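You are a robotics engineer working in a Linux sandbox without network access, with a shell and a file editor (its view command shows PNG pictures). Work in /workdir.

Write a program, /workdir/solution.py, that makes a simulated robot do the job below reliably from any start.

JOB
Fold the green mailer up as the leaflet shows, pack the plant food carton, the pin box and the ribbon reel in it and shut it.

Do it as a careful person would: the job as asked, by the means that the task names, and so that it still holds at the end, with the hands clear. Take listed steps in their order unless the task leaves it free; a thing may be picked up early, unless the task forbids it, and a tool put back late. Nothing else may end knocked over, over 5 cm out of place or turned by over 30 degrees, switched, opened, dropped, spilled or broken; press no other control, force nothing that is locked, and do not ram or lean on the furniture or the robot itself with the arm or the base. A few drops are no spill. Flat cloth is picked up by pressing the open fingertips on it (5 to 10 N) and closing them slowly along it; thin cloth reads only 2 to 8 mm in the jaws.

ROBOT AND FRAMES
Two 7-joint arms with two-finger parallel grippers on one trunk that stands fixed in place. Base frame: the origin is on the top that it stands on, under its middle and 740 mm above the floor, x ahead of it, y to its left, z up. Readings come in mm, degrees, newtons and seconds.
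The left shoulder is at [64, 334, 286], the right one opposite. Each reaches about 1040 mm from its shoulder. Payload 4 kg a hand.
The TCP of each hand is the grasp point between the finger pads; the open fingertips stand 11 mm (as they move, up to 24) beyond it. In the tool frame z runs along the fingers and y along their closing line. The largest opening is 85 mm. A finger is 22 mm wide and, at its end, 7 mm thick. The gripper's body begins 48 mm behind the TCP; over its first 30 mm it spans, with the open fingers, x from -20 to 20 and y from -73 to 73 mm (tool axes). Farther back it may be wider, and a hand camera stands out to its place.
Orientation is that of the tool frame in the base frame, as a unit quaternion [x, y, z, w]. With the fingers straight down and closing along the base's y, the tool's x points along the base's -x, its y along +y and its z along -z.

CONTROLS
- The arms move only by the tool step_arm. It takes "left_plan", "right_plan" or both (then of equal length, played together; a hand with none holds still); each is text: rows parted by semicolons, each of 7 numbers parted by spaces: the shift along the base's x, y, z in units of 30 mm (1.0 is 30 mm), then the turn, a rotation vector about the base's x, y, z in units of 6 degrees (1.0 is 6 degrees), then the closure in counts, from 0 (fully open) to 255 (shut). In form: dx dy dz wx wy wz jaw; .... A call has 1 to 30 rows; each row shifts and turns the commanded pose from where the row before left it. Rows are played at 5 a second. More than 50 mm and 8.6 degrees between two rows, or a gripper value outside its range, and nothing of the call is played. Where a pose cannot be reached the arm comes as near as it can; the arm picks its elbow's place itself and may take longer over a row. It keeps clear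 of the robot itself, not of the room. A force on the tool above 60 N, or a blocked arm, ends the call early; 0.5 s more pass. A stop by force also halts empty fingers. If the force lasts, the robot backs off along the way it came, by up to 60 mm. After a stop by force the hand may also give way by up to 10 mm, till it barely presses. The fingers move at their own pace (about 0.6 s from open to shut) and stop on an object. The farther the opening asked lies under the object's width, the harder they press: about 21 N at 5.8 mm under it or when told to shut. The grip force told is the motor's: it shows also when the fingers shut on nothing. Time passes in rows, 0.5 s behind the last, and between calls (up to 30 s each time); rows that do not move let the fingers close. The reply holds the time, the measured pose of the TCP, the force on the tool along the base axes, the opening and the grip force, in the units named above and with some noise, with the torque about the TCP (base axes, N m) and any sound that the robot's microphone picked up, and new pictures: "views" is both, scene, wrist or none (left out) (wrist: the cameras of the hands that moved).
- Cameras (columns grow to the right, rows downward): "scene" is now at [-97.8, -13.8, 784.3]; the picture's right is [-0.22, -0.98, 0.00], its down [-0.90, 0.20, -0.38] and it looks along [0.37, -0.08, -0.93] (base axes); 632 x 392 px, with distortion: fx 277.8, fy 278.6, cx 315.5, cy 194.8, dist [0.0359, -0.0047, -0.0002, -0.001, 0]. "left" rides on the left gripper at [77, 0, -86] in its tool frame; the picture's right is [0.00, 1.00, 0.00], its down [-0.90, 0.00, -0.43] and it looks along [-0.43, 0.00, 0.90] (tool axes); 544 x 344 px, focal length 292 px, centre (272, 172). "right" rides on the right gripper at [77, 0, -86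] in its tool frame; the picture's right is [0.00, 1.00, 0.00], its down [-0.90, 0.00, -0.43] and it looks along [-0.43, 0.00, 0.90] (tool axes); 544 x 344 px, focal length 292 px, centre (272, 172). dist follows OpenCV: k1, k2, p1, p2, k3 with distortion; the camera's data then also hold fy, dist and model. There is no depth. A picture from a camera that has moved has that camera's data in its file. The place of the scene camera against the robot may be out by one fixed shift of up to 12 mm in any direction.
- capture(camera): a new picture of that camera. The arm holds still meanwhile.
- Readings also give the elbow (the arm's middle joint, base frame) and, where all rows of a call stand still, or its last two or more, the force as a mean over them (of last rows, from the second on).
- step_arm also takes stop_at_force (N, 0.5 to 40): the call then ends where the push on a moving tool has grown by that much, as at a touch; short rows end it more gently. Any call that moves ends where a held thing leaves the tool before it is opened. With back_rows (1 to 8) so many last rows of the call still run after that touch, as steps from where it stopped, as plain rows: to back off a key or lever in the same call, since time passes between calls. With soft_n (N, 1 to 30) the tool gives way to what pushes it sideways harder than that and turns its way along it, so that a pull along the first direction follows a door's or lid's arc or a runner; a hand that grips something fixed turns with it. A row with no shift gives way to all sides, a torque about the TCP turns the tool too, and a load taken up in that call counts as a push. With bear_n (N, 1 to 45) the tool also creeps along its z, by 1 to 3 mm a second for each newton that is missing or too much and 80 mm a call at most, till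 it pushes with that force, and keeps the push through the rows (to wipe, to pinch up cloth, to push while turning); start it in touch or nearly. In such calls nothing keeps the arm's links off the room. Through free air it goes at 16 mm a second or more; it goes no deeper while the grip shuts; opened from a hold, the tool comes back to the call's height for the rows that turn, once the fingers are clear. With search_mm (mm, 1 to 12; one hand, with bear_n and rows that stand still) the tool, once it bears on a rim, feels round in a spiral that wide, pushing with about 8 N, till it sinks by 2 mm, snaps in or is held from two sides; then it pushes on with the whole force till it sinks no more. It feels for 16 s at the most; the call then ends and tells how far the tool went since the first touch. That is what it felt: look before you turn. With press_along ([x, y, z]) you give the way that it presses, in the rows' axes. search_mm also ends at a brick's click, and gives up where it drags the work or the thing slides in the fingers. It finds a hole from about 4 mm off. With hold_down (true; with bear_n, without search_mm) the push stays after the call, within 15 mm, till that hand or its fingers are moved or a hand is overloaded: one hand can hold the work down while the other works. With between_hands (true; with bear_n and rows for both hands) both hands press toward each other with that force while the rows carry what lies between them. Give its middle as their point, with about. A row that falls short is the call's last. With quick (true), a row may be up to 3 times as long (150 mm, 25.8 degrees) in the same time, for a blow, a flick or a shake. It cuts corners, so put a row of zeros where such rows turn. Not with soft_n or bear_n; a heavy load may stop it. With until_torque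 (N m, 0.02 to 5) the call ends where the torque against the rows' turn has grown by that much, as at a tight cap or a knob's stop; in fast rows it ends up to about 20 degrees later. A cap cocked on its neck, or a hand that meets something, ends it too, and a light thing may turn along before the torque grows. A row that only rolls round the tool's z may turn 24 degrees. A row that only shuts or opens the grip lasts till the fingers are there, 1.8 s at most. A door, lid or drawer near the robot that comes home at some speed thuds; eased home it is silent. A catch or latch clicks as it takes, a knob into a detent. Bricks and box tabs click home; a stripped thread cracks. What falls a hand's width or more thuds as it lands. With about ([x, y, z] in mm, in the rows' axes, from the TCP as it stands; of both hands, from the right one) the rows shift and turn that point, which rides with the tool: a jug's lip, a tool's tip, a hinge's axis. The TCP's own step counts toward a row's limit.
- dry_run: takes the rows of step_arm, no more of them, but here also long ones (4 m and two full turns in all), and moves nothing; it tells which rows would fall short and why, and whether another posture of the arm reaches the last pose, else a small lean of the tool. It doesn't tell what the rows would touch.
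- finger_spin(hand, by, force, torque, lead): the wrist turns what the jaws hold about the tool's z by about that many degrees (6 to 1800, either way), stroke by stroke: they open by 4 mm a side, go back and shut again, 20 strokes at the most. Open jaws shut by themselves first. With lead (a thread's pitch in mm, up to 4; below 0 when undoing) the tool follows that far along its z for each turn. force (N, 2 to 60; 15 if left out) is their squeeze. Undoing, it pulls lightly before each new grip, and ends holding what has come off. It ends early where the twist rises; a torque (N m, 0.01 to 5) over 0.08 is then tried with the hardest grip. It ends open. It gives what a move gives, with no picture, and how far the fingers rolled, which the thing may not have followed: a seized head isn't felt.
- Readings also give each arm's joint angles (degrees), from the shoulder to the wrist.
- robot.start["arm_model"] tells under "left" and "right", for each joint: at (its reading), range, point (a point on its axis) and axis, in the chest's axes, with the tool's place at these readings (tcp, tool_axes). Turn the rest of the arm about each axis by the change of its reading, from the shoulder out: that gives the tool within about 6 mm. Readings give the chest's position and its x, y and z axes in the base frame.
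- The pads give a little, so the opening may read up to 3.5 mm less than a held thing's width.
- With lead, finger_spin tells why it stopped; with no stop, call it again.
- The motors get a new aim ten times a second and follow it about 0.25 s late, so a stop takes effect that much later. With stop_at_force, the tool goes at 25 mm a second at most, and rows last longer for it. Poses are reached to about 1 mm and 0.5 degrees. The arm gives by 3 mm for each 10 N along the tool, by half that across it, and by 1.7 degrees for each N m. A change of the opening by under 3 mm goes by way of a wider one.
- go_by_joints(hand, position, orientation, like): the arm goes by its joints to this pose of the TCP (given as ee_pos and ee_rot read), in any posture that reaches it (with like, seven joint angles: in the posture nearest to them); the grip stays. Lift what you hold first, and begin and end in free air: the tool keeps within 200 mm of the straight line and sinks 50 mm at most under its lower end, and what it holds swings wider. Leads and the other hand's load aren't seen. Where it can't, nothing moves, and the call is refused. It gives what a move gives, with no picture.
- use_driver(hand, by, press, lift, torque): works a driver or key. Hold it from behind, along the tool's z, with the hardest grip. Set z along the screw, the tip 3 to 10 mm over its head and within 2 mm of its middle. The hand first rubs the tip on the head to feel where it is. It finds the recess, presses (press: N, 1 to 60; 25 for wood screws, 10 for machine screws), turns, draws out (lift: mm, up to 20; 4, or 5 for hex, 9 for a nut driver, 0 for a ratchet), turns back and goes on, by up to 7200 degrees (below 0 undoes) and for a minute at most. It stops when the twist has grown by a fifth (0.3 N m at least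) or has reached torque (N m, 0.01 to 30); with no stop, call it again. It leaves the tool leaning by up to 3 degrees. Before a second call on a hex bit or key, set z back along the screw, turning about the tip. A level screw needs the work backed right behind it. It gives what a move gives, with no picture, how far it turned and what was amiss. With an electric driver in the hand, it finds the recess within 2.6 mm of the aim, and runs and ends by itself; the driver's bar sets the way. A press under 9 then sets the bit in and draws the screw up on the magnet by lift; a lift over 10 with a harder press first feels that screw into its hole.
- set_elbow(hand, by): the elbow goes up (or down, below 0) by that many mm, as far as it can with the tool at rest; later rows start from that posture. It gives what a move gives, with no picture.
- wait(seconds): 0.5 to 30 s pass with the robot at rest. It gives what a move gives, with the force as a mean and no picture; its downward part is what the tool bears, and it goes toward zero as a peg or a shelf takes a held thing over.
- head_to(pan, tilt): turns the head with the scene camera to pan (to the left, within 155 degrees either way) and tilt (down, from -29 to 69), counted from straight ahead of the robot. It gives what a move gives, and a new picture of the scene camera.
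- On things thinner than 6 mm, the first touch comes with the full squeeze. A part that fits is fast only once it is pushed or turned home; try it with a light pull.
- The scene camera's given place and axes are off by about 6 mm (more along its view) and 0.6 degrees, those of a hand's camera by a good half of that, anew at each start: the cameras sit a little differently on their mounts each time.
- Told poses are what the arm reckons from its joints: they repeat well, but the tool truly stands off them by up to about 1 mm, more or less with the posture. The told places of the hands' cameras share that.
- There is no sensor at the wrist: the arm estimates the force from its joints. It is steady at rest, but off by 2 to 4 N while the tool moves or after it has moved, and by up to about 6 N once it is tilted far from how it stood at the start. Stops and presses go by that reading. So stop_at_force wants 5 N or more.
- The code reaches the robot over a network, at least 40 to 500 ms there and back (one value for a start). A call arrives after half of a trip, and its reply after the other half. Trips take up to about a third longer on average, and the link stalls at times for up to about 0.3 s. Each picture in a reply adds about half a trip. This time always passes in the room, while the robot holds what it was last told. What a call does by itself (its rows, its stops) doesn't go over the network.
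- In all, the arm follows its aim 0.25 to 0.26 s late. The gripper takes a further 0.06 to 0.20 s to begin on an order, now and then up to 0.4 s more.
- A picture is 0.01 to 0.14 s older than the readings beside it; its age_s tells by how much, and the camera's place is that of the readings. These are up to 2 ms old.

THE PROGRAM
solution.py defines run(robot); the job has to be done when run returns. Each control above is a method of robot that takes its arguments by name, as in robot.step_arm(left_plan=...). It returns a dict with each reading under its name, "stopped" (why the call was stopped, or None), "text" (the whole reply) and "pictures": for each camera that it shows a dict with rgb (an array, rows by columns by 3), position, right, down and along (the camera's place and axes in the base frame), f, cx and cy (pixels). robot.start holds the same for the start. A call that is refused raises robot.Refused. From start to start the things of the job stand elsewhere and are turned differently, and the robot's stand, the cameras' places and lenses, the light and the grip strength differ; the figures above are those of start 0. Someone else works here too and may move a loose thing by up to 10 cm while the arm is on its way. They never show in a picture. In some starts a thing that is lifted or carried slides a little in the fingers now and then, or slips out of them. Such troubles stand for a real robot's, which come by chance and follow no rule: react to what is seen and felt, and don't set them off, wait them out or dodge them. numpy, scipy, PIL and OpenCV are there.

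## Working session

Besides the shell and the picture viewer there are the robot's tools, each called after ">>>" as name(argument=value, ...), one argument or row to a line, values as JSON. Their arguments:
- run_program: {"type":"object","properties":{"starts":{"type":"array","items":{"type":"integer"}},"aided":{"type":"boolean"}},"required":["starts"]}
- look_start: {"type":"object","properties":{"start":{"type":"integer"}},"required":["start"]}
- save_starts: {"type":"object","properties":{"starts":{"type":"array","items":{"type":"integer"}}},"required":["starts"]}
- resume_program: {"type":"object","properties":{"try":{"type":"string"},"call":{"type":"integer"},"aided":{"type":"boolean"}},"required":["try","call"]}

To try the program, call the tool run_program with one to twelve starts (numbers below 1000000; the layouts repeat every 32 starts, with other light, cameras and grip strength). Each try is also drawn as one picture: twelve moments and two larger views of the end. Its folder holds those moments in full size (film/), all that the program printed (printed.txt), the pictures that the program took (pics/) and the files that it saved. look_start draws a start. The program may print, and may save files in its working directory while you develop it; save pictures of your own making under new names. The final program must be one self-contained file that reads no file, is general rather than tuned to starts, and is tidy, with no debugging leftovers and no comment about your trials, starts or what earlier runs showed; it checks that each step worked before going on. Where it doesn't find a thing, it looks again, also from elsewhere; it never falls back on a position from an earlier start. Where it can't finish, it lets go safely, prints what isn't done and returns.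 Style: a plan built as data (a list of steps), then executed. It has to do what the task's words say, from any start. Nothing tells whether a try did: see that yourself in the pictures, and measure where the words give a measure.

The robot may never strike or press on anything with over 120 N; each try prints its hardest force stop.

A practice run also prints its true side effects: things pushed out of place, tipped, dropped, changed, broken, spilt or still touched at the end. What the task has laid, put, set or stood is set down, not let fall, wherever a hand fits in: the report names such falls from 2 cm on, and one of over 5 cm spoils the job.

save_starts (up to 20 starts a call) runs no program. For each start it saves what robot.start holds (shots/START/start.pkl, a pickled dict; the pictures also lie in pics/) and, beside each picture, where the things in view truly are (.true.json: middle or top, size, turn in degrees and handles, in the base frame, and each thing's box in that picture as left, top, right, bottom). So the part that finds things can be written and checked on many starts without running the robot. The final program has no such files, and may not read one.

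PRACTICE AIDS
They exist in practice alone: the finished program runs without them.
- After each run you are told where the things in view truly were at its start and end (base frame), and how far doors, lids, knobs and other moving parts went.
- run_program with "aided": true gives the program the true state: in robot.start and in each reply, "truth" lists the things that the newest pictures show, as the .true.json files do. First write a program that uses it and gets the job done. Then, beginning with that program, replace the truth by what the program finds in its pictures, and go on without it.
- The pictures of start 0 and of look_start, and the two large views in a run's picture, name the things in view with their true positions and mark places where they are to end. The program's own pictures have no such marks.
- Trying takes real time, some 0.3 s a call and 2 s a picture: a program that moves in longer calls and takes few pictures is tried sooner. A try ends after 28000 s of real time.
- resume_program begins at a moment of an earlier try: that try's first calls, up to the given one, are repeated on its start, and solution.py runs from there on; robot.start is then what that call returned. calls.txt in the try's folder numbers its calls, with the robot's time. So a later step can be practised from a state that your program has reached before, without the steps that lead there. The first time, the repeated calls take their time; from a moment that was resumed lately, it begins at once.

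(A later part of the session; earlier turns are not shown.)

>>> run_program(
  starts=[19,21,26,9,6,0,2,5,10,12,14,15],
  aided=true,
)

```text
start 19: the program ran to its end; ended at 452 s after 288 calls; force stops 0; side effects: sample box front is still touched; sample box back is still touched; picture: runs/050_start19/film.png
truly, at the start (base frame, mm): green mailer middle [177.0, -71.0, 2.0], turned 125.0 degrees; plant food carton middle [50.0, -564.0, 8.0], turned 22.0 degrees; green mailer inside top [174.0, -74.0, 3.0], turned 125.0 degrees; pin box middle [245.0, 139.0, 8.0], turned 158.0 degrees; ribbon reel middle [23.0, 200.0, 8.0], turned 80.0 degrees; green mailer left front ear middle [317.0, -114.0, 2.0], turned to -0.0 degrees (shut 90.0, open 0.0); green mailer front wall middle [252.0, -19.0, 2.0], turned to 0.0 degrees (shut 90.0, open 0.0); green mailer left outer wall middle [251.0, -176.0, 2.0], turned to -0.0 degrees (shut 90.0, open 0.0); green mailer left wall top middle [272.0, -207.0, 2.0], turned to 0.0 degrees (shut 90.0, open 0.0); green mailer left inner wall middle [294.0, -238.0, 2.0], turned to 0.0 degrees (shut 90.0, open 0.0); green mailer right front ear middle [185.0, 74.0, 2.0], turned to -0.0 degrees (shut 90.0, open 0.0); green mailer left back ear middle [170.0, -217.0, 2.0], turned to 0.0 degrees (shut 90.0, open 0.0); green mailer back wall middle [103.0, -123.0, 2.0], turned to -0.0 degrees (shut 90.0, open 0.0); green mailer right outer wall middle [104.0, 34.0, 2.0], turned to -0.0 degrees (shut 90.0, open 0.0)
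truly, at the end (base frame, mm): green mailer middle [410.0, -451.0, 363.0], turned 0.0 degrees; plant food carton middle [411.0, -449.0, 373.0], turned -180.0 degrees; green mailer inside top [410.0, -447.0, 364.0], turned 0.0 degrees; pin box middle [278.0, 440.0, 8.0], turned -160.0 degrees; ribbon reel middle [23.0, 200.0, 8.0], turned 80.0 degrees; green mailer back wall middle [414.0, -384.0, 394.0], turned to 72.7 degrees (shut 90.0, open 0.0); green mailer front wall middle [414.0, -517.0, 396.0], turned to 72.6 degrees (shut 90.0, open 0.0); green mailer right inner wall middle [486.0, -450.0, 400.0], turned to 109.3 degrees (shut 90.0, open 0.0); green mailer left inner wall middle [345.0, -450.0, 418.0], turned to 109.3 degrees (shut 90.0, open 0.0); green mailer right outer wall middle [507.0, -451.0, 385.0], turned to 89.2 degrees (shut 90.0, open 0.0); green mailer left outer wall middle [321.0, -451.0, 409.0], turned to 89.2 degrees (shut 90.0, open 0.0); green mailer left back ear middle [325.0, -408.0, 413.0], turned to 89.2 degrees (shut 90.0, open 0.0); green mailer left front ear middle [325.0, -493.0, 414.0], turned to 89.2 degrees (shut 90.0, open 0.0); green mailer right wall top middle [510.0, -450.0, 422.0], turned to 37.5 degrees (shut 90.0, open 0.0); green mailer left wall top middle [328.0, -450.0, 446.0], turned to 37.5 degrees (shut 90.0, open 0.0); green mailer lid middle [425.0, -355.0, 478.0], turned to -0.6 degrees (shut 90.0, open 0.0)
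truly, parts that move: green mailer left front ear turns from 90 (shut) to 0 (open) degrees: -0 at the start, -26.7 to 159.8 on the way, 89.2 at the end; green mailer front wall turns from 90 (shut) to 0 (open) degrees: 0 at the start, 0 to 146.2 on the way, 72.6 at the end; green mailer left outer wall turns from 90 (shut) to 0 (open) degrees: -0 at the start, -0.1 to 90.4 on the way, 89.2 at the end; green mailer left wall top turns from 90 (shut) to 0 (open) degrees: 0 at the start, 0 to 91.2 on the way, 37.5 at the end; green mailer left inner wall turns from 90 (shut) to 0 (open) degrees: 0 at the start, 0 to 124.1 on the way, 109.3 at the end; green mailer right front ear turns from 90 (shut) to 0 (open) degrees: -0 at the start, -26.7 to 160.8 on the way, 90.1 at the end; green mailer left back ear turns from 90 (shut) to 0 (open) degrees: 0 at the start, 0 to 159.8 on the way, 89.2 at the end; green mailer back wall turns from 90 (shut) to 0 (open) degrees: -0 at the start, -0 to 87.3 on the way, 72.7 at the end
pack the plant food carton: the mailer does not look as it should
pack the plant food carton: the mailer does not look as it should
pack the plant food carton: the mailer does not look as it should
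pack the plant food carton: the mailer does not look as it should
Not done: pack the plant food carton

start 21: the program ran to its end; ended at 620 s after 318 calls; force stops 0; side effects: none; picture: runs/050_start21/film.png
truly, at the start (base frame, mm): green mailer middle [210.0, -434.0, 2.0], turned -59.0 degrees; plant food carton middle [138.0, -96.0, 8.0], turned 14.0 degrees; pin box middle [460.0, -675.0, 8.0], turned -77.0 degrees; ribbon reel middle [518.0, -433.0, 8.0], turned 64.0 degrees; leaflet middle [572.0, -96.0, 133.0], turned -47.0 degrees; green mailer right inner wall middle [315.0, -607.0, 2.0], turned to 0.0 degrees (shut 90.0, open 0.0); green mailer right back ear middle [346.0, -485.0, 2.0], turned to 0.0 degrees (shut 90.0, open 0.0); green mailer right wall top middle [296.0, -575.0, 2.0], turned to 0.0 degrees (shut 90.0, open 0.0); green mailer right outer wall middle [276.0, -543.0, 2.0], turned to -0.0 degrees (shut 90.0, open 0.0); green mailer right lid wing middle [420.0, -432.0, 2.0], turned to 0.0 degrees (shut 90.0, open 0.0); green mailer back wall middle [288.0, -386.0, 2.0], turned to -0.0 degrees (shut 90.0, open 0.0); green mailer lid middle [364.0, -340.0, 2.0], turned to -0.0 degrees (shut 90.0, open 0.0); green mailer tuck flap middle [437.0, -295.0, 2.0], turned to -0.0 degrees (shut 90.0, open 0.0); green mailer left lid wing middle [308.0, -248.0, 2.0], turned to 0.0 degrees (shut 90.0, open 0.0)
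truly, at the end (base frame, mm): green mailer middle [246.0, 296.0, 82.0], turned -53.0 degrees; plant food carton middle [247.0, 296.0, 91.0], turned -53.0 degrees; green mailer inside top [249.0, 299.0, 83.0], turned -53.0 degrees; pin box middle [460.0, -675.0, 8.0], turned -77.0 degrees; ribbon reel middle [518.0, -433.0, 8.0], turned 64.0 degrees; green mailer tuck flap middle [339.0, 366.0, 282.0], turned to 0.2 degrees (shut 90.0, open 0.0); green mailer right lid wing middle [385.0, 266.0, 200.0], turned to -0.5 degrees (shut 90.0, open 0.0); green mailer lid middle [320.0, 352.0, 200.0], turned to 0.1 degrees (shut 90.0, open 0.0); green mailer right wall top middle [302.0, 223.0, 153.0], turned to 39.1 degrees (shut 90.0, open 0.0); green mailer right inner wall middle [289.0, 239.0, 128.0], turned to 108.0 degrees (shut 90.0, open 0.0); green mailer right front ear middle [267.0, 199.0, 120.0], turned to 89.2 degrees (shut 90.0, open 0.0); green mailer left lid wing middle [255.0, 437.0, 200.0], turned to 0.3 degrees (shut 90.0, open 0.0); green mailer left wall top middle [191.0, 370.0, 153.0], turned to 39.2 degrees (shut 90.0, open 0.0); green mailer back wall middle [299.0, 336.0, 115.0], turned to 73.2 degrees (shut 90.0, open 0.0); green mailer front wall middle [193.0, 256.0, 114.0], turned to 73.4 degrees (shut 90.0, open 0.0); green mailer left inner wall middle [203.0, 353.0, 128.0], turned to 107.8 degrees (shut 90.0, open 0.0)
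truly, parts that move: green mailer right inner wall turns from 90 (shut) to 0 (open) degrees: 0 at the start, 0 to 125.7 on the way, 108 at the end; green mailer right back ear turns from 90 (shut) to 0 (open) degrees: 0 at the start, 0 to 160 on the way, 90.1 at the end; green mailer right wall top turns from 90 (shut) to 0 (open) degrees: 0 at the start, -0.1 to 94.9 on the way, 39.1 at the end; green mailer right outer wall turns from 90 (shut) to 0 (open) degrees: -0 at the start, -0.1 to 90.5 on the way, 89.8 at the end; green mailer right lid wing turns from 90 (shut) to 0 (open) degrees: 0 at the start, -1.3 to 0.2 on the way, -0.5 at the end; green mailer back wall turns from 90 (shut) to 0 (open) degrees: -0 at the start, -0 to 85.1 on the way, 73.2 at the end; green mailer lid turns from 90 (shut) to 0 (open) degrees: -0 at the start, -1.6 to 0.1 on the way, 0.1 at the end; green mailer tuck flap turns from 90 (shut) to 0 (open) degrees: -0 at the start, -0 to 0.2 on the way, 0.2 at the end
pack the plant food carton: the mailer does not look as it should
pack the plant food carton: the mailer does not look as it should
pack the plant food carton: the mailer does not look as it should
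pack the plant food carton: the mailer does not look as it should
Not done: pack the plant food carton

start 26: the program ran to its end; ended at 603 s after 365 calls; force stops 0; side effects: none; picture: runs/050_start26/film.png
truly, at the start (base frame, mm): green mailer middle [203.0, -443.0, 2.0], turned -65.0 degrees; plant food carton middle [15.0, -127.0, 8.0], turned -122.0 degrees; pin box middle [519.0, -592.0, 8.0], turned 4.0 degrees; ribbon reel middle [521.0, -448.0, 8.0], turned 144.0 degrees; leaflet middle [551.0, -139.0, 133.0], turned -43.0 degrees; green mailer right back ear middle [333.0, -508.0, 2.0], turned to 0.0 degrees (shut 90.0, open 0.0); green mailer right inner wall middle [290.0, -626.0, 2.0], turned to 0.0 degrees (shut 90.0, open 0.0); green mailer right wall top middle [274.0, -593.0, 2.0], turned to 0.0 degrees (shut 90.0, open 0.0); green mailer right lid wing middle [412.0, -463.0, 2.0], turned to 0.0 degrees (shut 90.0, open 0.0); green mailer right outer wall middle [257.0, -558.0, 2.0], turned to -0.0 degrees (shut 90.0, open 0.0); green mailer left lid wing middle [320.0, -268.0, 2.0], turned to 0.0 degrees (shut 90.0, open 0.0); green mailer tuck flap middle [443.0, -329.0, 2.0], turned to -0.0 degrees (shut 90.0, open 0.0); green mailer back wall middle [285.0, -404.0, 2.0], turned to -0.0 degrees (shut 90.0, open 0.0); green mailer lid middle [366.0, -365.0, 2.0], turned to -0.0 degrees (shut 90.0, open 0.0); green mailer left back ear middle [234.0, -300.0, 2.0], turned to 0.0 degrees (shut 90.0, open 0.0)
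truly, at the end (base frame, mm): green mailer middle [298.0, 88.0, 2.0], turned 17.0 degrees; plant food carton middle [301.0, 58.0, 11.0], turned 17.0 degrees; green mailer inside top [297.0, 92.0, 3.0], turned 17.0 degrees; pin box middle [519.0, -592.0, 8.0], turned 4.0 degrees; ribbon reel middle [553.0, -461.0, 8.0], turned 123.0 degrees; green mailer tuck flap middle [242.0, 275.0, 159.0], turned to 0.1 degrees (shut 90.0, open 0.0); green mailer lid middle [258.0, 221.0, 95.0], turned to -0.5 degrees (shut 90.0, open 0.0); green mailer right lid wing middle [361.0, 252.0, 94.0], turned to -1.0 degrees (shut 90.0, open 0.0); green mailer left lid wing middle [155.0, 190.0, 95.0], turned to 0.3 degrees (shut 90.0, open 0.0); green mailer right inner wall middle [398.0, 118.0, 77.0], turned to 59.6 degrees (shut 90.0, open 0.0); envelope box middle [226.0, 297.0, 40.0], turned -51.0 degrees; green mailer right back ear middle [372.0, 173.0, 43.0], turned to 78.9 degrees (shut 90.0, open 0.0); green mailer back wall middle [275.0, 164.0, 28.0], turned to 48.9 degrees (shut 90.0, open 0.0); green mailer left inner wall middle [196.0, 58.0, 76.0], turned to 61.2 degrees (shut 90.0, open 0.0); green mailer left back ear middle [193.0, 119.0, 43.0], turned to 85.1 degrees (shut 90.0, open 0.0); green mailer right outer wall middle [408.0, 121.0, 29.0], turned to 51.5 degrees (shut 90.0, open 0.0)
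truly, parts that move: green mailer right back ear turns from 90 (shut) to 0 (open) degrees: 0 at the start, 0 to 160.6 on the way, 78.9 at the end; green mailer right inner wall turns from 90 (shut) to 0 (open) degrees: 0 at the start, 0 to 126.2 on the way, 59.6 at the end; green mailer right wall top turns from 90 (shut) to 0 (open) degrees: 0 at the start, -0.2 to 94.1 on the way, 43.7 at the end; green mailer right lid wing turns from 90 (shut) to 0 (open) degrees: 0 at the start, -1.2 to 0.3 on the way, -1 at the end; green mailer right outer wall turns from 90 (shut) to 0 (open) degrees: -0 at the start, -0.1 to 90.5 on the way, 51.5 at the end; green mailer left lid wing turns from 90 (shut) to 0 (open) degrees: 0 at the start, 0 to 0.4 on the way, 0.3 at the end; green mailer tuck flap turns from 90 (shut) to 0 (open) degrees: -0 at the start, -0 to 0.2 on the way, 0.1 at the end; green mailer back wall turns from 90 (shut) to 0 (open) degrees: -0 at the start, -0.1 to 86 on the way, 48.9 at the end
roll the first side wall in: stopped in row 1 (left hand): the held thing left the tool; the commanded pose is now the measured one
pack the plant food carton: the mailer does not look as it should
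pack the plant food carton: the mailer does not look as it should
pack the plant food carton: the mailer does not look as it should
pack the plant food carton: the mailer does not look as it should
Not done: pack the plant food carton

start 9: the program ran to its end; ended at 811 s after 454 calls; force stops 0; side effects: none; picture: runs/050_start9/film.png
truly, at the start (base frame, mm): green mailer middle [233.0, -23.0, 2.0], turned 109.0 degrees; plant food carton middle [260.0, -382.0, 8.0], turned -154.0 degrees; green mailer inside top [230.0, -25.0, 3.0], turned 109.0 degrees; pin box middle [35.0, 201.0, 8.0], turned 176.0 degrees; ribbon reel middle [164.0, 289.0, 8.0], turned 128.0 degrees; green mailer right front ear middle [281.0, 115.0, 2.0], turned to -0.0 degrees (shut 90.0, open 0.0); green mailer front wall middle [319.0, 6.0, 2.0], turned to 0.0 degrees (shut 90.0, open 0.0); green mailer left front ear middle [356.0, -103.0, 2.0], turned to -0.0 degrees (shut 90.0, open 0.0); green mailer left inner wall middle [299.0, -216.0, 2.0], turned to 0.0 degrees (shut 90.0, open 0.0); green mailer right outer wall middle [192.0, 98.0, 2.0], turned to -0.0 degrees (shut 90.0, open 0.0); green mailer left wall top middle [287.0, -180.0, 2.0], turned to 0.0 degrees (shut 90.0, open 0.0); green mailer right wall top middle [180.0, 133.0, 2.0], turned to 0.0 degrees (shut 90.0, open 0.0); green mailer left outer wall middle [275.0, -144.0, 2.0], turned to -0.0 degrees (shut 90.0, open 0.0); green mailer right inner wall middle [168.0, 169.0, 2.0], turned to 0.0 degrees (shut 90.0, open 0.0); green mailer left back ear middle [186.0, -161.0, 2.0], turned to 0.0 degrees (shut 90.0, open 0.0); green mailer right back ear middle [111.0, 56.0, 2.0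], turned to 0.0 degrees (shut 90.0, open 0.0)
truly, at the end (base frame, mm): green mailer middle [239.0, 33.0, 2.0], turned 90.0 degrees
truly, parts that move: green mailer right front ear turns from 90 (shut) to 0 (open) degrees: -0 at the start, -25.9 to 161.1 on the way, 89.5 at the end; green mailer front wall turns from 90 (shut) to 0 (open) degrees: 0 at the start, 0 to 145.9 on the way, 84 at the end; green mailer left front ear turns from 90 (shut) to 0 (open) degrees: -0 at the start, -25.9 to 160.4 on the way, 89.4 at the end; green mailer left inner wall turns from 90 (shut) to 0 (open) degrees: 0 at the start, 0 to 124.8 on the way, 91.4 at the end; green mailer right outer wall turns from 90 (shut) to 0 (open) degrees: -0 at the start, -0.1 to 90.5 on the way, 89.5 at the end; green mailer left wall top turns from 90 (shut) to 0 (open) degrees: 0 at the start, 0 to 91.3 on the way, 88 at the end; green mailer right wall top turns from 90 (shut) to 0 (open) degrees: 0 at the start, 0 to 94 on the way, 87.4 at the end; green mailer left outer wall turns from 90 (shut) to 0 (open) degrees: -0 at the start, -0.1 to 90.5 on the way, 89.5 at the end
Not done: shut the lid

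start 6: the program ran to its end; ended at 1052 s after 528 calls; force stops 0; side effects: none; picture: runs/050_start6/film.png
truly, at the start (base frame, mm): green mailer middle [99.0, -161.0, 2.0], turned -88.0 degrees; plant food carton middle [53.0, 168.0, 8.0], turned -6.0 degrees; green mailer inside top [103.0, -161.0, 3.0], turned -88.0 degrees; pin box middle [348.0, -404.0, 8.0], turned 152.0 degrees; ribbon reel middle [233.0, -358.0, 8.0], turned -30.0 degrees; tape roll middle [610.0, -600.0, 24.0], turned -90.0 degrees; leaflet middle [554.0, -148.0, 133.0], turned -102.0 degrees; green mailer left lid wing middle [276.0, -48.0, 2.0], turned to 0.0 degrees (shut 90.0, open 0.0); green mailer tuck flap middle [365.0, -152.0, 2.0], turned to -0.0 degrees (shut 90.0, open 0.0); green mailer lid middle [279.0, -155.0, 2.0], turned to -0.0 degrees (shut 90.0, open 0.0); green mailer left back ear middle [185.0, -43.0, 2.0], turned to 0.0 degrees (shut 90.0, open 0.0); green mailer back wall middle [190.0, -158.0, 2.0], turned to -0.0 degrees (shut 90.0, open 0.0); green mailer right lid wing middle [283.0, -263.0, 2.0], turned to 0.0 degrees (shut 90.0, open 0.0); green mailer left outer wall middle [95.0, -33.0, 2.0], turned to -0.0 degrees (shut 90.0, open 0.0); green mailer left wall top middle [93.0, 5.0, 2.0], turned to 0.0 degrees (shut 90.0, open 0.0); green mailer left inner wall middle [92.0, 42.0, 2.0], turned to 0.0 degrees (shut 90.0, open 0.0)
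truly, at the end (base frame, mm): green mailer middle [241.0, 26.0, 2.0], turned 90.0 degrees; envelope box middle [620.0, 300.0, 40.0], turned -96.0 degrees; tape roll middle [610.0, -600.0, 24.0], turned -90.0 degrees; leaflet middle [554.0, -148.0, 133.0], turned -102.0 degrees
truly, parts that move: green mailer left lid wing turns from 90 (shut) to 0 (open) degrees: 0 at the start, 0 to 172 on the way, 98.1 at the end; green mailer tuck flap turns from 90 (shut) to 0 (open) degrees: -0 at the start, -0 to 99.2 on the way, 82.3 at the end; green mailer lid turns from 90 (shut) to 0 (open) degrees: -0 at the start, -15.4 to 96.3 on the way, 96.2 at the end; green mailer left back ear turns from 90 (shut) to 0 (open) degrees: 0 at the start, 0 to 159.4 on the way, 90.9 at the end; green mailer back wall turns from 90 (shut) to 0 (open) degrees: -0 at the start, -0.1 to 89.3 on the way, 84.1 at the end; green mailer right lid wing turns from 90 (shut) to 0 (open) degrees: 0 at the start, -1.2 to 172 on the way, 98.1 at the end; green mailer left outer wall turns from 90 (shut) to 0 (open) degrees: -0 at the start, -0.1 to 90.5 on the way, 89.5 at the end; green mailer left wall top turns from 90 (shut) to 0 (open) degrees: 0 at the start, 0 to 91.6 on the way, 89.4 at the end
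roll the first side wall in: stopped in row 1 (left hand): the held thing left the tool; the commanded pose is now the measured one
Not done: shut the lid

start 0: the program ran to its end; ended at 510 s after 301 calls; force stops 0; side effects: sample box front is still touched; sample box back is still touched; picture: runs/050_start0/film.png
truly, at the start (base frame, mm): green mailer middle [242.0, -137.0, 2.0], turned 128.0 degrees; plant food carton middle [234.0, -528.0, 8.0], turned -173.0 degrees; green mailer inside top [239.0, -140.0, 3.0], turned 128.0 degrees; pin box middle [308.0, 91.0, 8.0], turned -49.0 degrees; ribbon reel middle [144.0, 170.0, 8.0], turned 125.0 degrees; green mailer front wall middle [313.0, -81.0, 2.0], turned to 0.0 degrees (shut 90.0, open 0.0); green mailer right front ear middle [241.0, 9.0, 2.0], turned to -0.0 degrees (shut 90.0, open 0.0); green mailer left front ear middle [384.0, -172.0, 2.0], turned to -0.0 degrees (shut 90.0, open 0.0); green mailer left inner wall middle [368.0, -297.0, 2.0], turned to 0.0 degrees (shut 90.0, open 0.0); green mailer right outer wall middle [163.0, -36.0, 2.0], turned to -0.0 degrees (shut 90.0, open 0.0); green mailer left wall top middle [345.0, -267.0, 2.0], turned to 0.0 degrees (shut 90.0, open 0.0); green mailer left outer wall middle [321.0, -238.0, 2.0], turned to -0.0 degrees (shut 90.0, open 0.0); green mailer right wall top middle [139.0, -7.0, 2.0], turned to 0.0 degrees (shut 90.0, open 0.0); green mailer right inner wall middle [116.0, 23.0, 2.0], turned to 0.0 degrees (shut 90.0, open 0.0); green mailer left back ear middle [243.0, -283.0, 2.0], turned to 0.0 degrees (shut 90.0, open 0.0); green mailer back wall middle [170.0, -193.0, 2.0], turned to -0.0 degrees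 (shut 90.0, open 0.0)
truly, at the end (base frame, mm): green mailer middle [408.0, -452.0, 356.0], turned 0.0 degrees; plant food carton middle [410.0, -451.0, 365.0], turned -180.0 degrees; green mailer inside top [409.0, -448.0, 357.0], turned 0.0 degrees; pin box middle [338.0, 379.0, 8.0], turned 20.0 degrees; ribbon reel middle [338.0, 260.0, 8.0], turned 105.0 degrees; green mailer back wall middle [412.0, -390.0, 389.0], turned to 81.5 degrees (shut 90.0, open 0.0); green mailer front wall middle [413.0, -513.0, 390.0], turned to 81.5 degrees (shut 90.0, open 0.0); green mailer right inner wall middle [499.0, -451.0, 381.0], turned to 106.8 degrees (shut 90.0, open 0.0); green mailer left inner wall middle [328.0, -452.0, 404.0], turned to 106.8 degrees (shut 90.0, open 0.0); green mailer left outer wall middle [320.0, -452.0, 403.0], turned to 89.8 degrees (shut 90.0, open 0.0); green mailer left back ear middle [324.0, -415.0, 403.0], turned to 90.1 degrees (shut 90.0, open 0.0); green mailer right wall top middle [507.0, -450.0, 413.0], turned to 72.4 degrees (shut 90.0, open 0.0); green mailer left front ear middle [325.0, -488.0, 405.0], turned to 90.1 degrees (shut 90.0, open 0.0); green mailer left wall top middle [328.0, -451.0, 437.0], turned to 72.3 degrees (shut 90.0, open 0.0); green mailer lid middle [424.0, -373.0, 476.0], turned to -1.5 degrees (shut 90.0, open 0.0); green mailer left lid wing middle [317.0, -374.0, 490.0], turned to 0.2 degrees (shut 90.0, open 0.0)
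truly, parts that move: green mailer front wall turns from 90 (shut) to 0 (open) degrees: 0 at the start, 0 to 145.7 on the way, 81.5 at the end; green mailer right front ear turns from 90 (shut) to 0 (open) degrees: -0 at the start, -25.3 to 160.5 on the way, 90.1 at the end; green mailer left front ear turns from 90 (shut) to 0 (open) degrees: -0 at the start, -25.3 to 160.6 on the way, 90.1 at the end; green mailer left inner wall turns from 90 (shut) to 0 (open) degrees: 0 at the start, 0 to 124.7 on the way, 106.8 at the end; green mailer right outer wall turns from 90 (shut) to 0 (open) degrees: -0 at the start, -0.1 to 90.5 on the way, 89.7 at the end; green mailer left wall top turns from 90 (shut) to 0 (open) degrees: 0 at the start, 0 to 91.5 on the way, 72.3 at the end; green mailer left outer wall turns from 90 (shut) to 0 (open) degrees: -0 at the start, -0.1 to 90.4 on the way, 89.8 at the end; green mailer right wall top turns from 90 (shut) to 0 (open) degrees: 0 at the start, 0 to 94.1 on the way, 72.4 at the end
pack the plant food carton: the mailer does not look as it should
pack the plant food carton: the mailer does not look as it should
pack the plant food carton: the mailer does not look as it should
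pack the plant food carton: the mailer does not look as it should
Not done: pack the plant food carton

start 2: the program ran to its end; ended at 559 s after 318 calls; force stops 0; side effects: none; picture: runs/050_start2/film.png
truly, at the start (base frame, mm): green mailer middle [226.0, -25.0, 2.0], turned 108.0 degrees; plant food carton middle [264.0, -346.0, 8.0], turned 118.0 degrees; green mailer inside top [223.0, -26.0, 3.0], turned 108.0 degrees; pin box middle [206.0, 395.0, 8.0], turned 125.0 degrees; ribbon reel middle [217.0, 263.0, 8.0], turned 122.0 degrees; green mailer left front ear middle [347.0, -108.0, 2.0], turned to -0.0 degrees (shut 90.0, open 0.0); green mailer front wall middle [313.0, 3.0, 2.0], turned to 0.0 degrees (shut 90.0, open 0.0); green mailer left outer wall middle [265.0, -147.0, 2.0], turned to -0.0 degrees (shut 90.0, open 0.0); green mailer left wall top middle [276.0, -183.0, 2.0], turned to 0.0 degrees (shut 90.0, open 0.0); green mailer left inner wall middle [288.0, -218.0, 2.0], turned to 0.0 degrees (shut 90.0, open 0.0); green mailer right front ear middle [277.0, 112.0, 2.0], turned to -0.0 degrees (shut 90.0, open 0.0); green mailer left back ear middle [176.0, -161.0, 2.0], turned to 0.0 degrees (shut 90.0, open 0.0); green mailer back wall middle [139.0, -52.0, 2.0], turned to -0.0 degrees (shut 90.0, open 0.0); green mailer right inner wall middle [165.0, 169.0, 2.0], turned to 0.0 degrees (shut 90.0, open 0.0); green mailer right wall top middle [176.0, 133.0, 2.0], turned to 0.0 degrees (shut 90.0, open 0.0); green mailer right outer wall middle [188.0, 97.0, 2.0], turned to -0.0 degrees (shut 90.0, open 0.0)
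truly, at the end (base frame, mm): green mailer middle [260.0, -118.0, 2.0], turned 1.0 degrees; plant food carton middle [234.0, -110.0, 11.0], turned 170.0 degrees; green mailer inside top [260.0, -114.0, 3.0], turned 1.0 degrees; pin box middle [206.0, 395.0, 8.0], turned 125.0 degrees; ribbon reel middle [338.0, 260.0, 8.0], turned 102.0 degrees
truly, parts that move: green mailer left front ear turns from 90 (shut) to 0 (open) degrees: -0 at the start, -24.5 to 159 on the way, 84.4 at the end; green mailer front wall turns from 90 (shut) to 0 (open) degrees: 0 at the start, 0 to 145.4 on the way, 72.9 at the end; green mailer left outer wall turns from 90 (shut) to 0 (open) degrees: -0 at the start, -0.1 to 90.4 on the way, 89.8 at the end; green mailer left wall top turns from 90 (shut) to 0 (open) degrees: 0 at the start, 0 to 91 on the way, 43.1 at the end; green mailer left inner wall turns from 90 (shut) to 0 (open) degrees: 0 at the start, 0 to 124.7 on the way, 59.7 at the end; green mailer right front ear turns from 90 (shut) to 0 (open) degrees: -0 at the start, -24.5 to 159.7 on the way, 86.3 at the end; green mailer left back ear turns from 90 (shut) to 0 (open) degrees: 0 at the start, 0 to 159.9 on the way, 78.7 at the end; green mailer back wall turns from 90 (shut) to 0 (open) degrees: -0 at the start, -0 to 85.9 on the way, 43.2 at the end
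make room on the bench: stopped in row 10 (right hand): the held thing left the tool; the commanded pose is now the measured one
pack the plant food carton: the mailer does not look as it should
pack the plant food carton: the mailer does not look as it should
pack the plant food carton: the mailer does not look as it should
pack the plant food carton: the mailer does not look as it should
Not done: pack the plant food carton

start 5: the program ran to its end; ended at 896 s after 469 calls; force stops 0; side effects: none; picture: runs/050_start5/film.png
truly, at the start (base frame, mm): green mailer middle [280.0, -165.0, 2.0], turned 98.0 degrees; plant food carton middle [207.0, -521.0, 8.0], turned -33.0 degrees; green mailer inside top [276.0, -166.0, 3.0], turned 98.0 degrees; pin box middle [91.0, 104.0, 8.0], turned 81.0 degrees; ribbon reel middle [154.0, 202.0, 8.0], turned -60.0 degrees; green mailer right front ear middle [353.0, -39.0, 2.0], turned to -0.0 degrees (shut 90.0, open 0.0); green mailer right outer wall middle [263.0, -38.0, 2.0], turned to -0.0 degrees (shut 90.0, open 0.0); green mailer right wall top middle [258.0, -1.0, 2.0], turned to 0.0 degrees (shut 90.0, open 0.0); green mailer right inner wall middle [252.0, 36.0, 2.0], turned to 0.0 degrees (shut 90.0, open 0.0); green mailer front wall middle [370.0, -153.0, 2.0], turned to 0.0 degrees (shut 90.0, open 0.0); green mailer left inner wall middle [308.0, -366.0, 2.0], turned to 0.0 degrees (shut 90.0, open 0.0); green mailer right back ear middle [176.0, -63.0, 2.0], turned to 0.0 degrees (shut 90.0, open 0.0); green mailer left wall top middle [303.0, -329.0, 2.0], turned to 0.0 degrees (shut 90.0, open 0.0); green mailer left front ear middle [385.0, -267.0, 2.0], turned to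 -0.0 degrees (shut 90.0, open 0.0); green mailer left outer wall middle [298.0, -292.0, 2.0], turned to -0.0 degrees (shut 90.0, open 0.0); green mailer back wall middle [190.0, -178.0, 2.0], turned to -0.0 degrees (shut 90.0, open 0.0)
truly, at the end (base frame, mm): green mailer middle [235.0, 35.0, 2.0], turned 92.0 degrees
truly, parts that move: green mailer right front ear turns from 90 (shut) to 0 (open) degrees: -0 at the start, -24.7 to 159.6 on the way, 89.5 at the end; green mailer right outer wall turns from 90 (shut) to 0 (open) degrees: -0 at the start, -0.1 to 90.5 on the way, 89.6 at the end; green mailer right wall top turns from 90 (shut) to 0 (open) degrees: 0 at the start, 0 to 94 on the way, 87.2 at the end; green mailer right inner wall turns from 90 (shut) to 0 (open) degrees: 0 at the start, 0 to 125 on the way, 92.2 at the end; green mailer front wall turns from 90 (shut) to 0 (open) degrees: 0 at the start, 0 to 145.5 on the way, 84.2 at the end; green mailer left inner wall turns from 90 (shut) to 0 (open) degrees: 0 at the start, 0 to 124.3 on the way, 90 at the end; green mailer right back ear turns from 90 (shut) to 0 (open) degrees: 0 at the start, 0 to 159.6 on the way, 89.5 at the end; green mailer left wall top turns from 90 (shut) to 0 (open) degrees: 0 at the start, 0 to 92.7 on the way, 89.4 at the end
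roll the first side wall in: stopped in row 1 (left hand): the held thing left the tool; the commanded pose is now the measured one
Not done: shut the lid

start 10: the program ran to its end; ended at 310 s after 168 calls; force stops 4, the hardest at 88 N; side effects: none; picture: runs/050_start10/film.png
truly, at the start (base frame, mm): green mailer middle [128.0, 156.0, 2.0], turned -78.0 degrees; plant food carton middle [315.0, 410.0, 8.0], turned 126.0 degrees; green mailer inside top [132.0, 157.0, 3.0], turned -78.0 degrees; pin box middle [138.0, -167.0, 8.0], turned -108.0 degrees; ribbon reel middle [288.0, -129.0, 8.0], turned 87.0 degrees; green mailer right lid wing middle [327.0, 88.0, 2.0], turned to 0.0 degrees (shut 90.0, open 0.0); leaflet middle [565.0, 136.0, 133.0], turned -107.0 degrees; green mailer right back ear middle [240.0, 62.0, 2.0], turned to 0.0 degrees (shut 90.0, open 0.0); envelope box middle [620.0, 600.0, 40.0], turned -96.0 degrees; green mailer right inner wall middle [171.0, -43.0, 2.0], turned to 0.0 degrees (shut 90.0, open 0.0); green mailer lid middle [305.0, 194.0, 2.0], turned to -0.0 degrees (shut 90.0, open 0.0); green mailer right wall top middle [163.0, -6.0, 2.0], turned to 0.0 degrees (shut 90.0, open 0.0); green mailer left lid wing middle [282.0, 299.0, 2.0], turned to 0.0 degrees (shut 90.0, open 0.0); green mailer tuck flap middle [389.0, 212.0, 2.0], turned to -0.0 degrees (shut 90.0, open 0.0); green mailer right outer wall middle [155.0, 31.0, 2.0], turned to -0.0 degrees (shut 90.0, open 0.0); green mailer back wall middle [218.0, 175.0, 2.0], turned to -0.0 degrees (shut 90.0, open 0.0)
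truly, at the end (base frame, mm): green mailer middle [211.0, -4.0, 2.0], turned 88.0 degrees; plant food carton middle [315.0, 410.0, 8.0], turned 126.0 degrees; green mailer inside top [207.0, -4.0, 3.0], turned 88.0 degrees; pin box middle [462.0, -159.0, 8.0], turned -160.0 degrees; ribbon reel middle [461.0, -279.0, 8.0], turned 106.0 degrees; leaflet middle [585.0, 303.0, 133.0], turned -151.0 degrees; envelope box middle [620.0, 600.0, 40.0], turned -96.0 degrees; tape roll middle [610.0, -300.0, 24.0], turned -90.0 degrees
truly, parts that move: green mailer right lid wing turns from 90 (shut) to 0 (open) degrees: 0 at the start, 0 to 0.4 on the way, 0.4 at the end; green mailer right back ear turns from 90 (shut) to 0 (open) degrees: 0 at the start, 0 to 0.4 on the way, 0.2 at the end; green mailer right inner wall turns from 90 (shut) to 0 (open) degrees: 0 at the start, 0 to 0 on the way, -0 at the end; green mailer lid turns from 90 (shut) to 0 (open) degrees: -0 at the start, -0 to 0.1 on the way, -0 at the end; green mailer right wall top turns from 90 (shut) to 0 (open) degrees: 0 at the start, 0 to 0 on the way, 0 at the end; green mailer left lid wing turns from 90 (shut) to 0 (open) degrees: 0 at the start, 0 to 0.1 on the way, 0.1 at the end; green mailer tuck flap turns from 90 (shut) to 0 (open) degrees: -0 at the start, -0 to 0.1 on the way, 0.1 at the end; green mailer right outer wall turns from 90 (shut) to 0 (open) degrees: -0 at the start, -0 to 0.1 on the way, 0 at the end
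slide the blank to the middle: stopped in row 17 (right hand): the arm was blocked (hand on something outside); the commanded pose is now the measured one
fold the second front ear in: stopped in row 5 (left hand): the force on the tool passed its limit at 60 N (the readings are from after the stop); the commanded pose is now the measured one
fold the second front ear in: stopped in row 4 (left hand): the force on the tool passed its limit at 88 N (the readings are from after the stop); the commanded pose is now the measured one
fold the second front ear in: stopped in row 4 (left hand): the force on the tool passed its limit at 68 N (the readings are from after the stop); the commanded pose is now the measured one
fold the second front ear in: stopped in row 4 (left hand): the force on the tool passed its limit at 71 N (the readings are from after the stop); the commanded pose is now the measured one
Not done: fold the second front ear in

start 12: the program ran to its end; ended at 943 s after 469 calls; force stops 0; side effects: none; picture: runs/050_start12/film.png
truly, at the start (base frame, mm): green mailer middle [244.0, 109.0, 2.0], turned 71.0 degrees; plant food carton middle [259.0, -309.0, 8.0], turned -102.0 degrees; green mailer inside top [240.0, 110.0, 3.0], turned 71.0 degrees; pin box middle [260.0, 429.0, 8.0], turned 59.0 degrees; ribbon reel middle [397.0, 261.0, 8.0], turned -141.0 degrees; green mailer left front ear middle [291.0, -29.0, 2.0], turned to -0.0 degrees (shut 90.0, open 0.0); green mailer front wall middle [330.0, 79.0, 2.0], turned to 0.0 degrees (shut 90.0, open 0.0); green mailer left outer wall middle [202.0, -12.0, 2.0], turned to -0.0 degrees (shut 90.0, open 0.0); green mailer right front ear middle [367.0, 188.0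, 2.0], turned to -0.0 degrees (shut 90.0, open 0.0); green mailer left wall top middle [190.0, -48.0, 2.0], turned to 0.0 degrees (shut 90.0, open 0.0); green mailer left inner wall middle [177.0, -83.0, 2.0], turned to 0.0 degrees (shut 90.0, open 0.0); green mailer right inner wall middle [311.0, 301.0, 2.0], turned to 0.0 degrees (shut 90.0, open 0.0); green mailer right outer wall middle [286.0, 230.0, 2.0], turned to -0.0 degrees (shut 90.0, open 0.0); green mailer left back ear middle [122.0, 29.0, 2.0], turned to 0.0 degrees (shut 90.0, open 0.0); green mailer back wall middle [158.0, 139.0, 2.0], turned to -0.0 degrees (shut 90.0, open 0.0); green mailer right wall top middle [299.0, 265.0, 2.0], turned to 0.0 degrees (shut 90.0, open 0.0)
truly, at the end (base frame, mm): green mailer middle [238.0, 31.0, 2.0], turned 92.0 degrees
truly, parts that move: green mailer left front ear turns from 90 (shut) to 0 (open) degrees: -0 at the start, -23.9 to 160 on the way, 89.4 at the end; green mailer front wall turns from 90 (shut) to 0 (open) degrees: 0 at the start, 0 to 145.2 on the way, 84.2 at the end; green mailer left outer wall turns from 90 (shut) to 0 (open) degrees: -0 at the start, -0.1 to 90.5 on the way, 89.5 at the end; green mailer right front ear turns from 90 (shut) to 0 (open) degrees: -0 at the start, -23.9 to 159 on the way, 89.5 at the end; green mailer left wall top turns from 90 (shut) to 0 (open) degrees: 0 at the start, 0 to 91.9 on the way, 89.3 at the end; green mailer left inner wall turns from 90 (shut) to 0 (open) degrees: 0 at the start, 0 to 126.4 on the way, 90.1 at the end; green mailer right inner wall turns from 90 (shut) to 0 (open) degrees: 0 at the start, 0 to 127.2 on the way, 91.6 at the end; green mailer right outer wall turns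 from 90 (shut) to 0 (open) degrees: -0 at the start, -0.1 to 90.4 on the way, 89.6 at the end
Not done: shut the lid

start 14: the program ran to its end; ended at 571 s after 352 calls; force stops 0; side effects: sample box front is still touched; sample box back is still touched; picture: runs/050_start14/film.png
truly, at the start (base frame, mm): green mailer middle [108.0, 141.0, 2.0], turned -89.0 degrees; plant food carton middle [284.0, 470.0, 8.0], turned 74.0 degrees; green mailer inside top [112.0, 141.0, 3.0], turned -89.0 degrees; pin box middle [126.0, -207.0, 8.0], turned -147.0 degrees; ribbon reel middle [279.0, -46.0, 8.0], turned -79.0 degrees; envelope box middle [620.0, 600.0, 40.0], turned -96.0 degrees; leaflet middle [580.0, 71.0, 133.0], turned -100.0 degrees; green mailer right lid wing middle [290.0, 36.0, 2.0], turned to 0.0 degrees (shut 90.0, open 0.0); green mailer tuck flap middle [374.0, 145.0, 2.0], turned to -0.0 degrees (shut 90.0, open 0.0); green mailer lid middle [289.0, 144.0, 2.0], turned to -0.0 degrees (shut 90.0, open 0.0); green mailer right back ear middle [199.0, 27.0, 2.0], turned to 0.0 degrees (shut 90.0, open 0.0); green mailer back wall middle [199.0, 143.0, 2.0], turned to -0.0 degrees (shut 90.0, open 0.0); green mailer left lid wing middle [287.0, 251.0, 2.0], turned to 0.0 degrees (shut 90.0, open 0.0); green mailer right outer wall middle [110.0, 13.0, 2.0], turned to -0.0 degrees (shut 90.0, open 0.0); green mailer right wall top middle [110.0, -24.0, 2.0], turned to 0.0 degrees (shut 90.0, open 0.0); green mailer right inner wall middle [111.0, -62.0, 2.0], turned to 0.0 degrees (shut 90.0, open 0.0)
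truly, at the end (base frame, mm): green mailer middle [410.0, 451.0, 362.0], turned -180.0 degrees; plant food carton middle [411.0, 451.0, 373.0], turned 0.0 degrees; pin box middle [455.0, -252.0, 8.0], turned 20.0 degrees; ribbon reel middle [426.0, -371.0, 8.0], turned -80.0 degrees; green mailer back wall middle [414.0, 384.0, 394.0], turned to 73.0 degrees (shut 90.0, open 0.0); green mailer front wall middle [414.0, 517.0, 396.0], turned to 73.0 degrees (shut 90.0, open 0.0); green mailer left inner wall middle [486.0, 451.0, 399.0], turned to 108.4 degrees (shut 90.0, open 0.0); green mailer right inner wall middle [345.0, 450.0, 417.0], turned to 108.4 degrees (shut 90.0, open 0.0); green mailer right outer wall middle [321.0, 451.0, 408.0], turned to 89.2 degrees (shut 90.0, open 0.0); green mailer right back ear middle [325.0, 408.0, 411.0], turned to 89.2 degrees (shut 90.0, open 0.0); green mailer left wall top middle [510.0, 451.0, 422.0], turned to 38.5 degrees (shut 90.0, open 0.0); green mailer right wall top middle [328.0, 450.0, 445.0], turned to 38.5 degrees (shut 90.0, open 0.0); green mailer right lid wing middle [318.0, 355.0, 491.0], turned to -1.3 degrees (shut 90.0, open 0.0); envelope box middle [620.0, 600.0, 40.0], turned -96.0 degrees; tape roll middle [610.0, -300.0, 24.0], turned -90.0 degrees
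truly, parts that move: green mailer right lid wing turns from 90 (shut) to 0 (open) degrees: 0 at the start, -3 to 0.4 on the way, -1.3 at the end; green mailer tuck flap turns from 90 (shut) to 0 (open) degrees: -0 at the start, -0 to 0.1 on the way, 0.1 at the end; green mailer lid turns from 90 (shut) to 0 (open) degrees: -0 at the start, -4.6 to -0 on the way, -0.7 at the end; green mailer right back ear turns from 90 (shut) to 0 (open) degrees: 0 at the start, 0 to 159.4 on the way, 89.2 at the end; green mailer back wall turns from 90 (shut) to 0 (open) degrees: -0 at the start, -0 to 86.6 on the way, 73 at the end; green mailer left lid wing turns from 90 (shut) to 0 (open) degrees: 0 at the start, 0 to 0.5 on the way, 0.4 at the end; green mailer right outer wall turns from 90 (shut) to 0 (open) degrees: -0 at the start, -0.1 to 90.4 on the way, 89.2 at the end; green mailer right wall top turns from 90 (shut) to 0 (open) degrees: 0 at the start, 0 to 94.1 on the way, 38.5 at the end
make room on the bench: stopped in row 18 (right hand): the held thing left the tool; the commanded pose is now the measured one
pack the plant food carton: the mailer does not look as it should
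pack the plant food carton: the mailer does not look as it should
pack the plant food carton: the mailer does not look as it should
pack the plant food carton: the mailer does not look as it should
Not done: pack the plant food carton

start 15: the program ran to its end; ended at 730 s after 370 calls; force stops 0; side effects: sample box front is still touched; sample box back is still touched; picture: runs/050_start15/film.png
truly, at the start (base frame, mm): green mailer middle [165.0, 117.0, 2.0], turned -119.0 degrees; plant food carton middle [188.0, 444.0, 8.0], turned 50.0 degrees; green mailer inside top [168.0, 115.0, 3.0], turned -119.0 degrees; pin box middle [36.0, -164.0, 8.0], turned 8.0 degrees; ribbon reel middle [215.0, -169.0, 8.0], turned 179.0 degrees; envelope box middle [620.0, 600.0, 40.0], turned -96.0 degrees; green mailer tuck flap middle [398.0, -12.0, 2.0], turned to -0.0 degrees (shut 90.0, open 0.0); green mailer lid middle [323.0, 30.0, 2.0], turned to -0.0 degrees (shut 90.0, open 0.0); green mailer left lid wing middle [375.0, 124.0, 2.0], turned to 0.0 degrees (shut 90.0, open 0.0); green mailer right lid wing middle [271.0, -65.0, 2.0], turned to 0.0 degrees (shut 90.0, open 0.0); green mailer back wall middle [245.0, 73.0, 2.0], turned to -0.0 degrees (shut 90.0, open 0.0); green mailer left back ear middle [299.0, 174.0, 2.0], turned to 0.0 degrees (shut 90.0, open 0.0); green mailer right back ear middle [188.0, -27.0, 2.0], turned to 0.0 degrees (shut 90.0, open 0.0); leaflet middle [533.0, 245.0, 133.0], turned -79.0 degrees; green mailer left outer wall middle [227.0, 229.0, 2.0], turned to -0.0 degrees (shut 90.0, open 0.0); green mailer right outer wall middle [103.0, 5.0, 2.0], turned to -0.0 degrees (shut 90.0, open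 0.0)
truly, at the end (base frame, mm): green mailer middle [411.0, 452.0, 360.0], turned 180.0 degrees; plant food carton middle [410.0, 450.0, 371.0], turned 0.0 degrees; pin box middle [460.0, -158.0, 8.0], turned -60.0 degrees; ribbon reel middle [459.0, -281.0, 8.0], turned -141.0 degrees; green mailer back wall middle [408.0, 384.0, 393.0], turned to 73.0 degrees (shut 90.0, open 0.0); green mailer front wall middle [409.0, 518.0, 394.0], turned to 72.9 degrees (shut 90.0, open 0.0); green mailer left inner wall middle [479.0, 450.0, 411.0], turned to 108.6 degrees (shut 90.0, open 0.0); green mailer right inner wall middle [337.0, 451.0, 402.0], turned to 108.6 degrees (shut 90.0, open 0.0); green mailer left outer wall middle [502.0, 450.0, 401.0], turned to 89.2 degrees (shut 90.0, open 0.0); green mailer left back ear middle [498.0, 408.0, 405.0], turned to 89.2 degrees (shut 90.0, open 0.0); green mailer left front ear middle [499.0, 493.0, 406.0], turned to 89.2 degrees (shut 90.0, open 0.0); green mailer right outer wall middle [315.0, 452.0, 389.0], turned to 89.2 degrees (shut 90.0, open 0.0); green mailer right back ear middle [318.0, 409.0, 393.0], turned to 89.2 degrees (shut 90.0, open 0.0); green mailer right front ear middle [318.0, 494.0, 394.0], turned to 89.2 degrees (shut 90.0, open 0.0); green mailer right wall top middle [314.0, 451.0, 426.0], turned to 38.3 degrees (shut 90.0, open 0.0); green mailer lid middle [403.0, 357.0, 477.0], turned to -0.6 degrees (shut 90.0, open 0.0)
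truly, parts that move: green mailer tuck flap turns from 90 (shut) to 0 (open) degrees: -0 at the start, -0 to -0 on the way, -0 at the end; green mailer lid turns from 90 (shut) to 0 (open) degrees: -0 at the start, -5.7 to 0.1 on the way, -0.6 at the end; green mailer left lid wing turns from 90 (shut) to 0 (open) degrees: 0 at the start, 0 to 0.4 on the way, 0.3 at the end; green mailer right lid wing turns from 90 (shut) to 0 (open) degrees: 0 at the start, 0 to 0.4 on the way, 0.3 at the end; green mailer back wall turns from 90 (shut) to 0 (open) degrees: -0 at the start, -0.1 to 84.7 on the way, 73 at the end; green mailer left back ear turns from 90 (shut) to 0 (open) degrees: 0 at the start, 0 to 159.9 on the way, 89.2 at the end; green mailer right back ear turns from 90 (shut) to 0 (open) degrees: 0 at the start, 0 to 159.2 on the way, 89.2 at the end; green mailer left outer wall turns from 90 (shut) to 0 (open) degrees: -0 at the start, -0.1 to 90.4 on the way, 89.2 at the end
roll the first side wall in: stopped in row 1 (left hand): the held thing left the tool; the commanded pose is now the measured one
pack the plant food carton: the mailer does not look as it should
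pack the plant food carton: the mailer does not look as it should
pack the plant food carton: the mailer does not look as it should
pack the plant food carton: the mailer does not look as it should
Not done: pack the plant food carton
```

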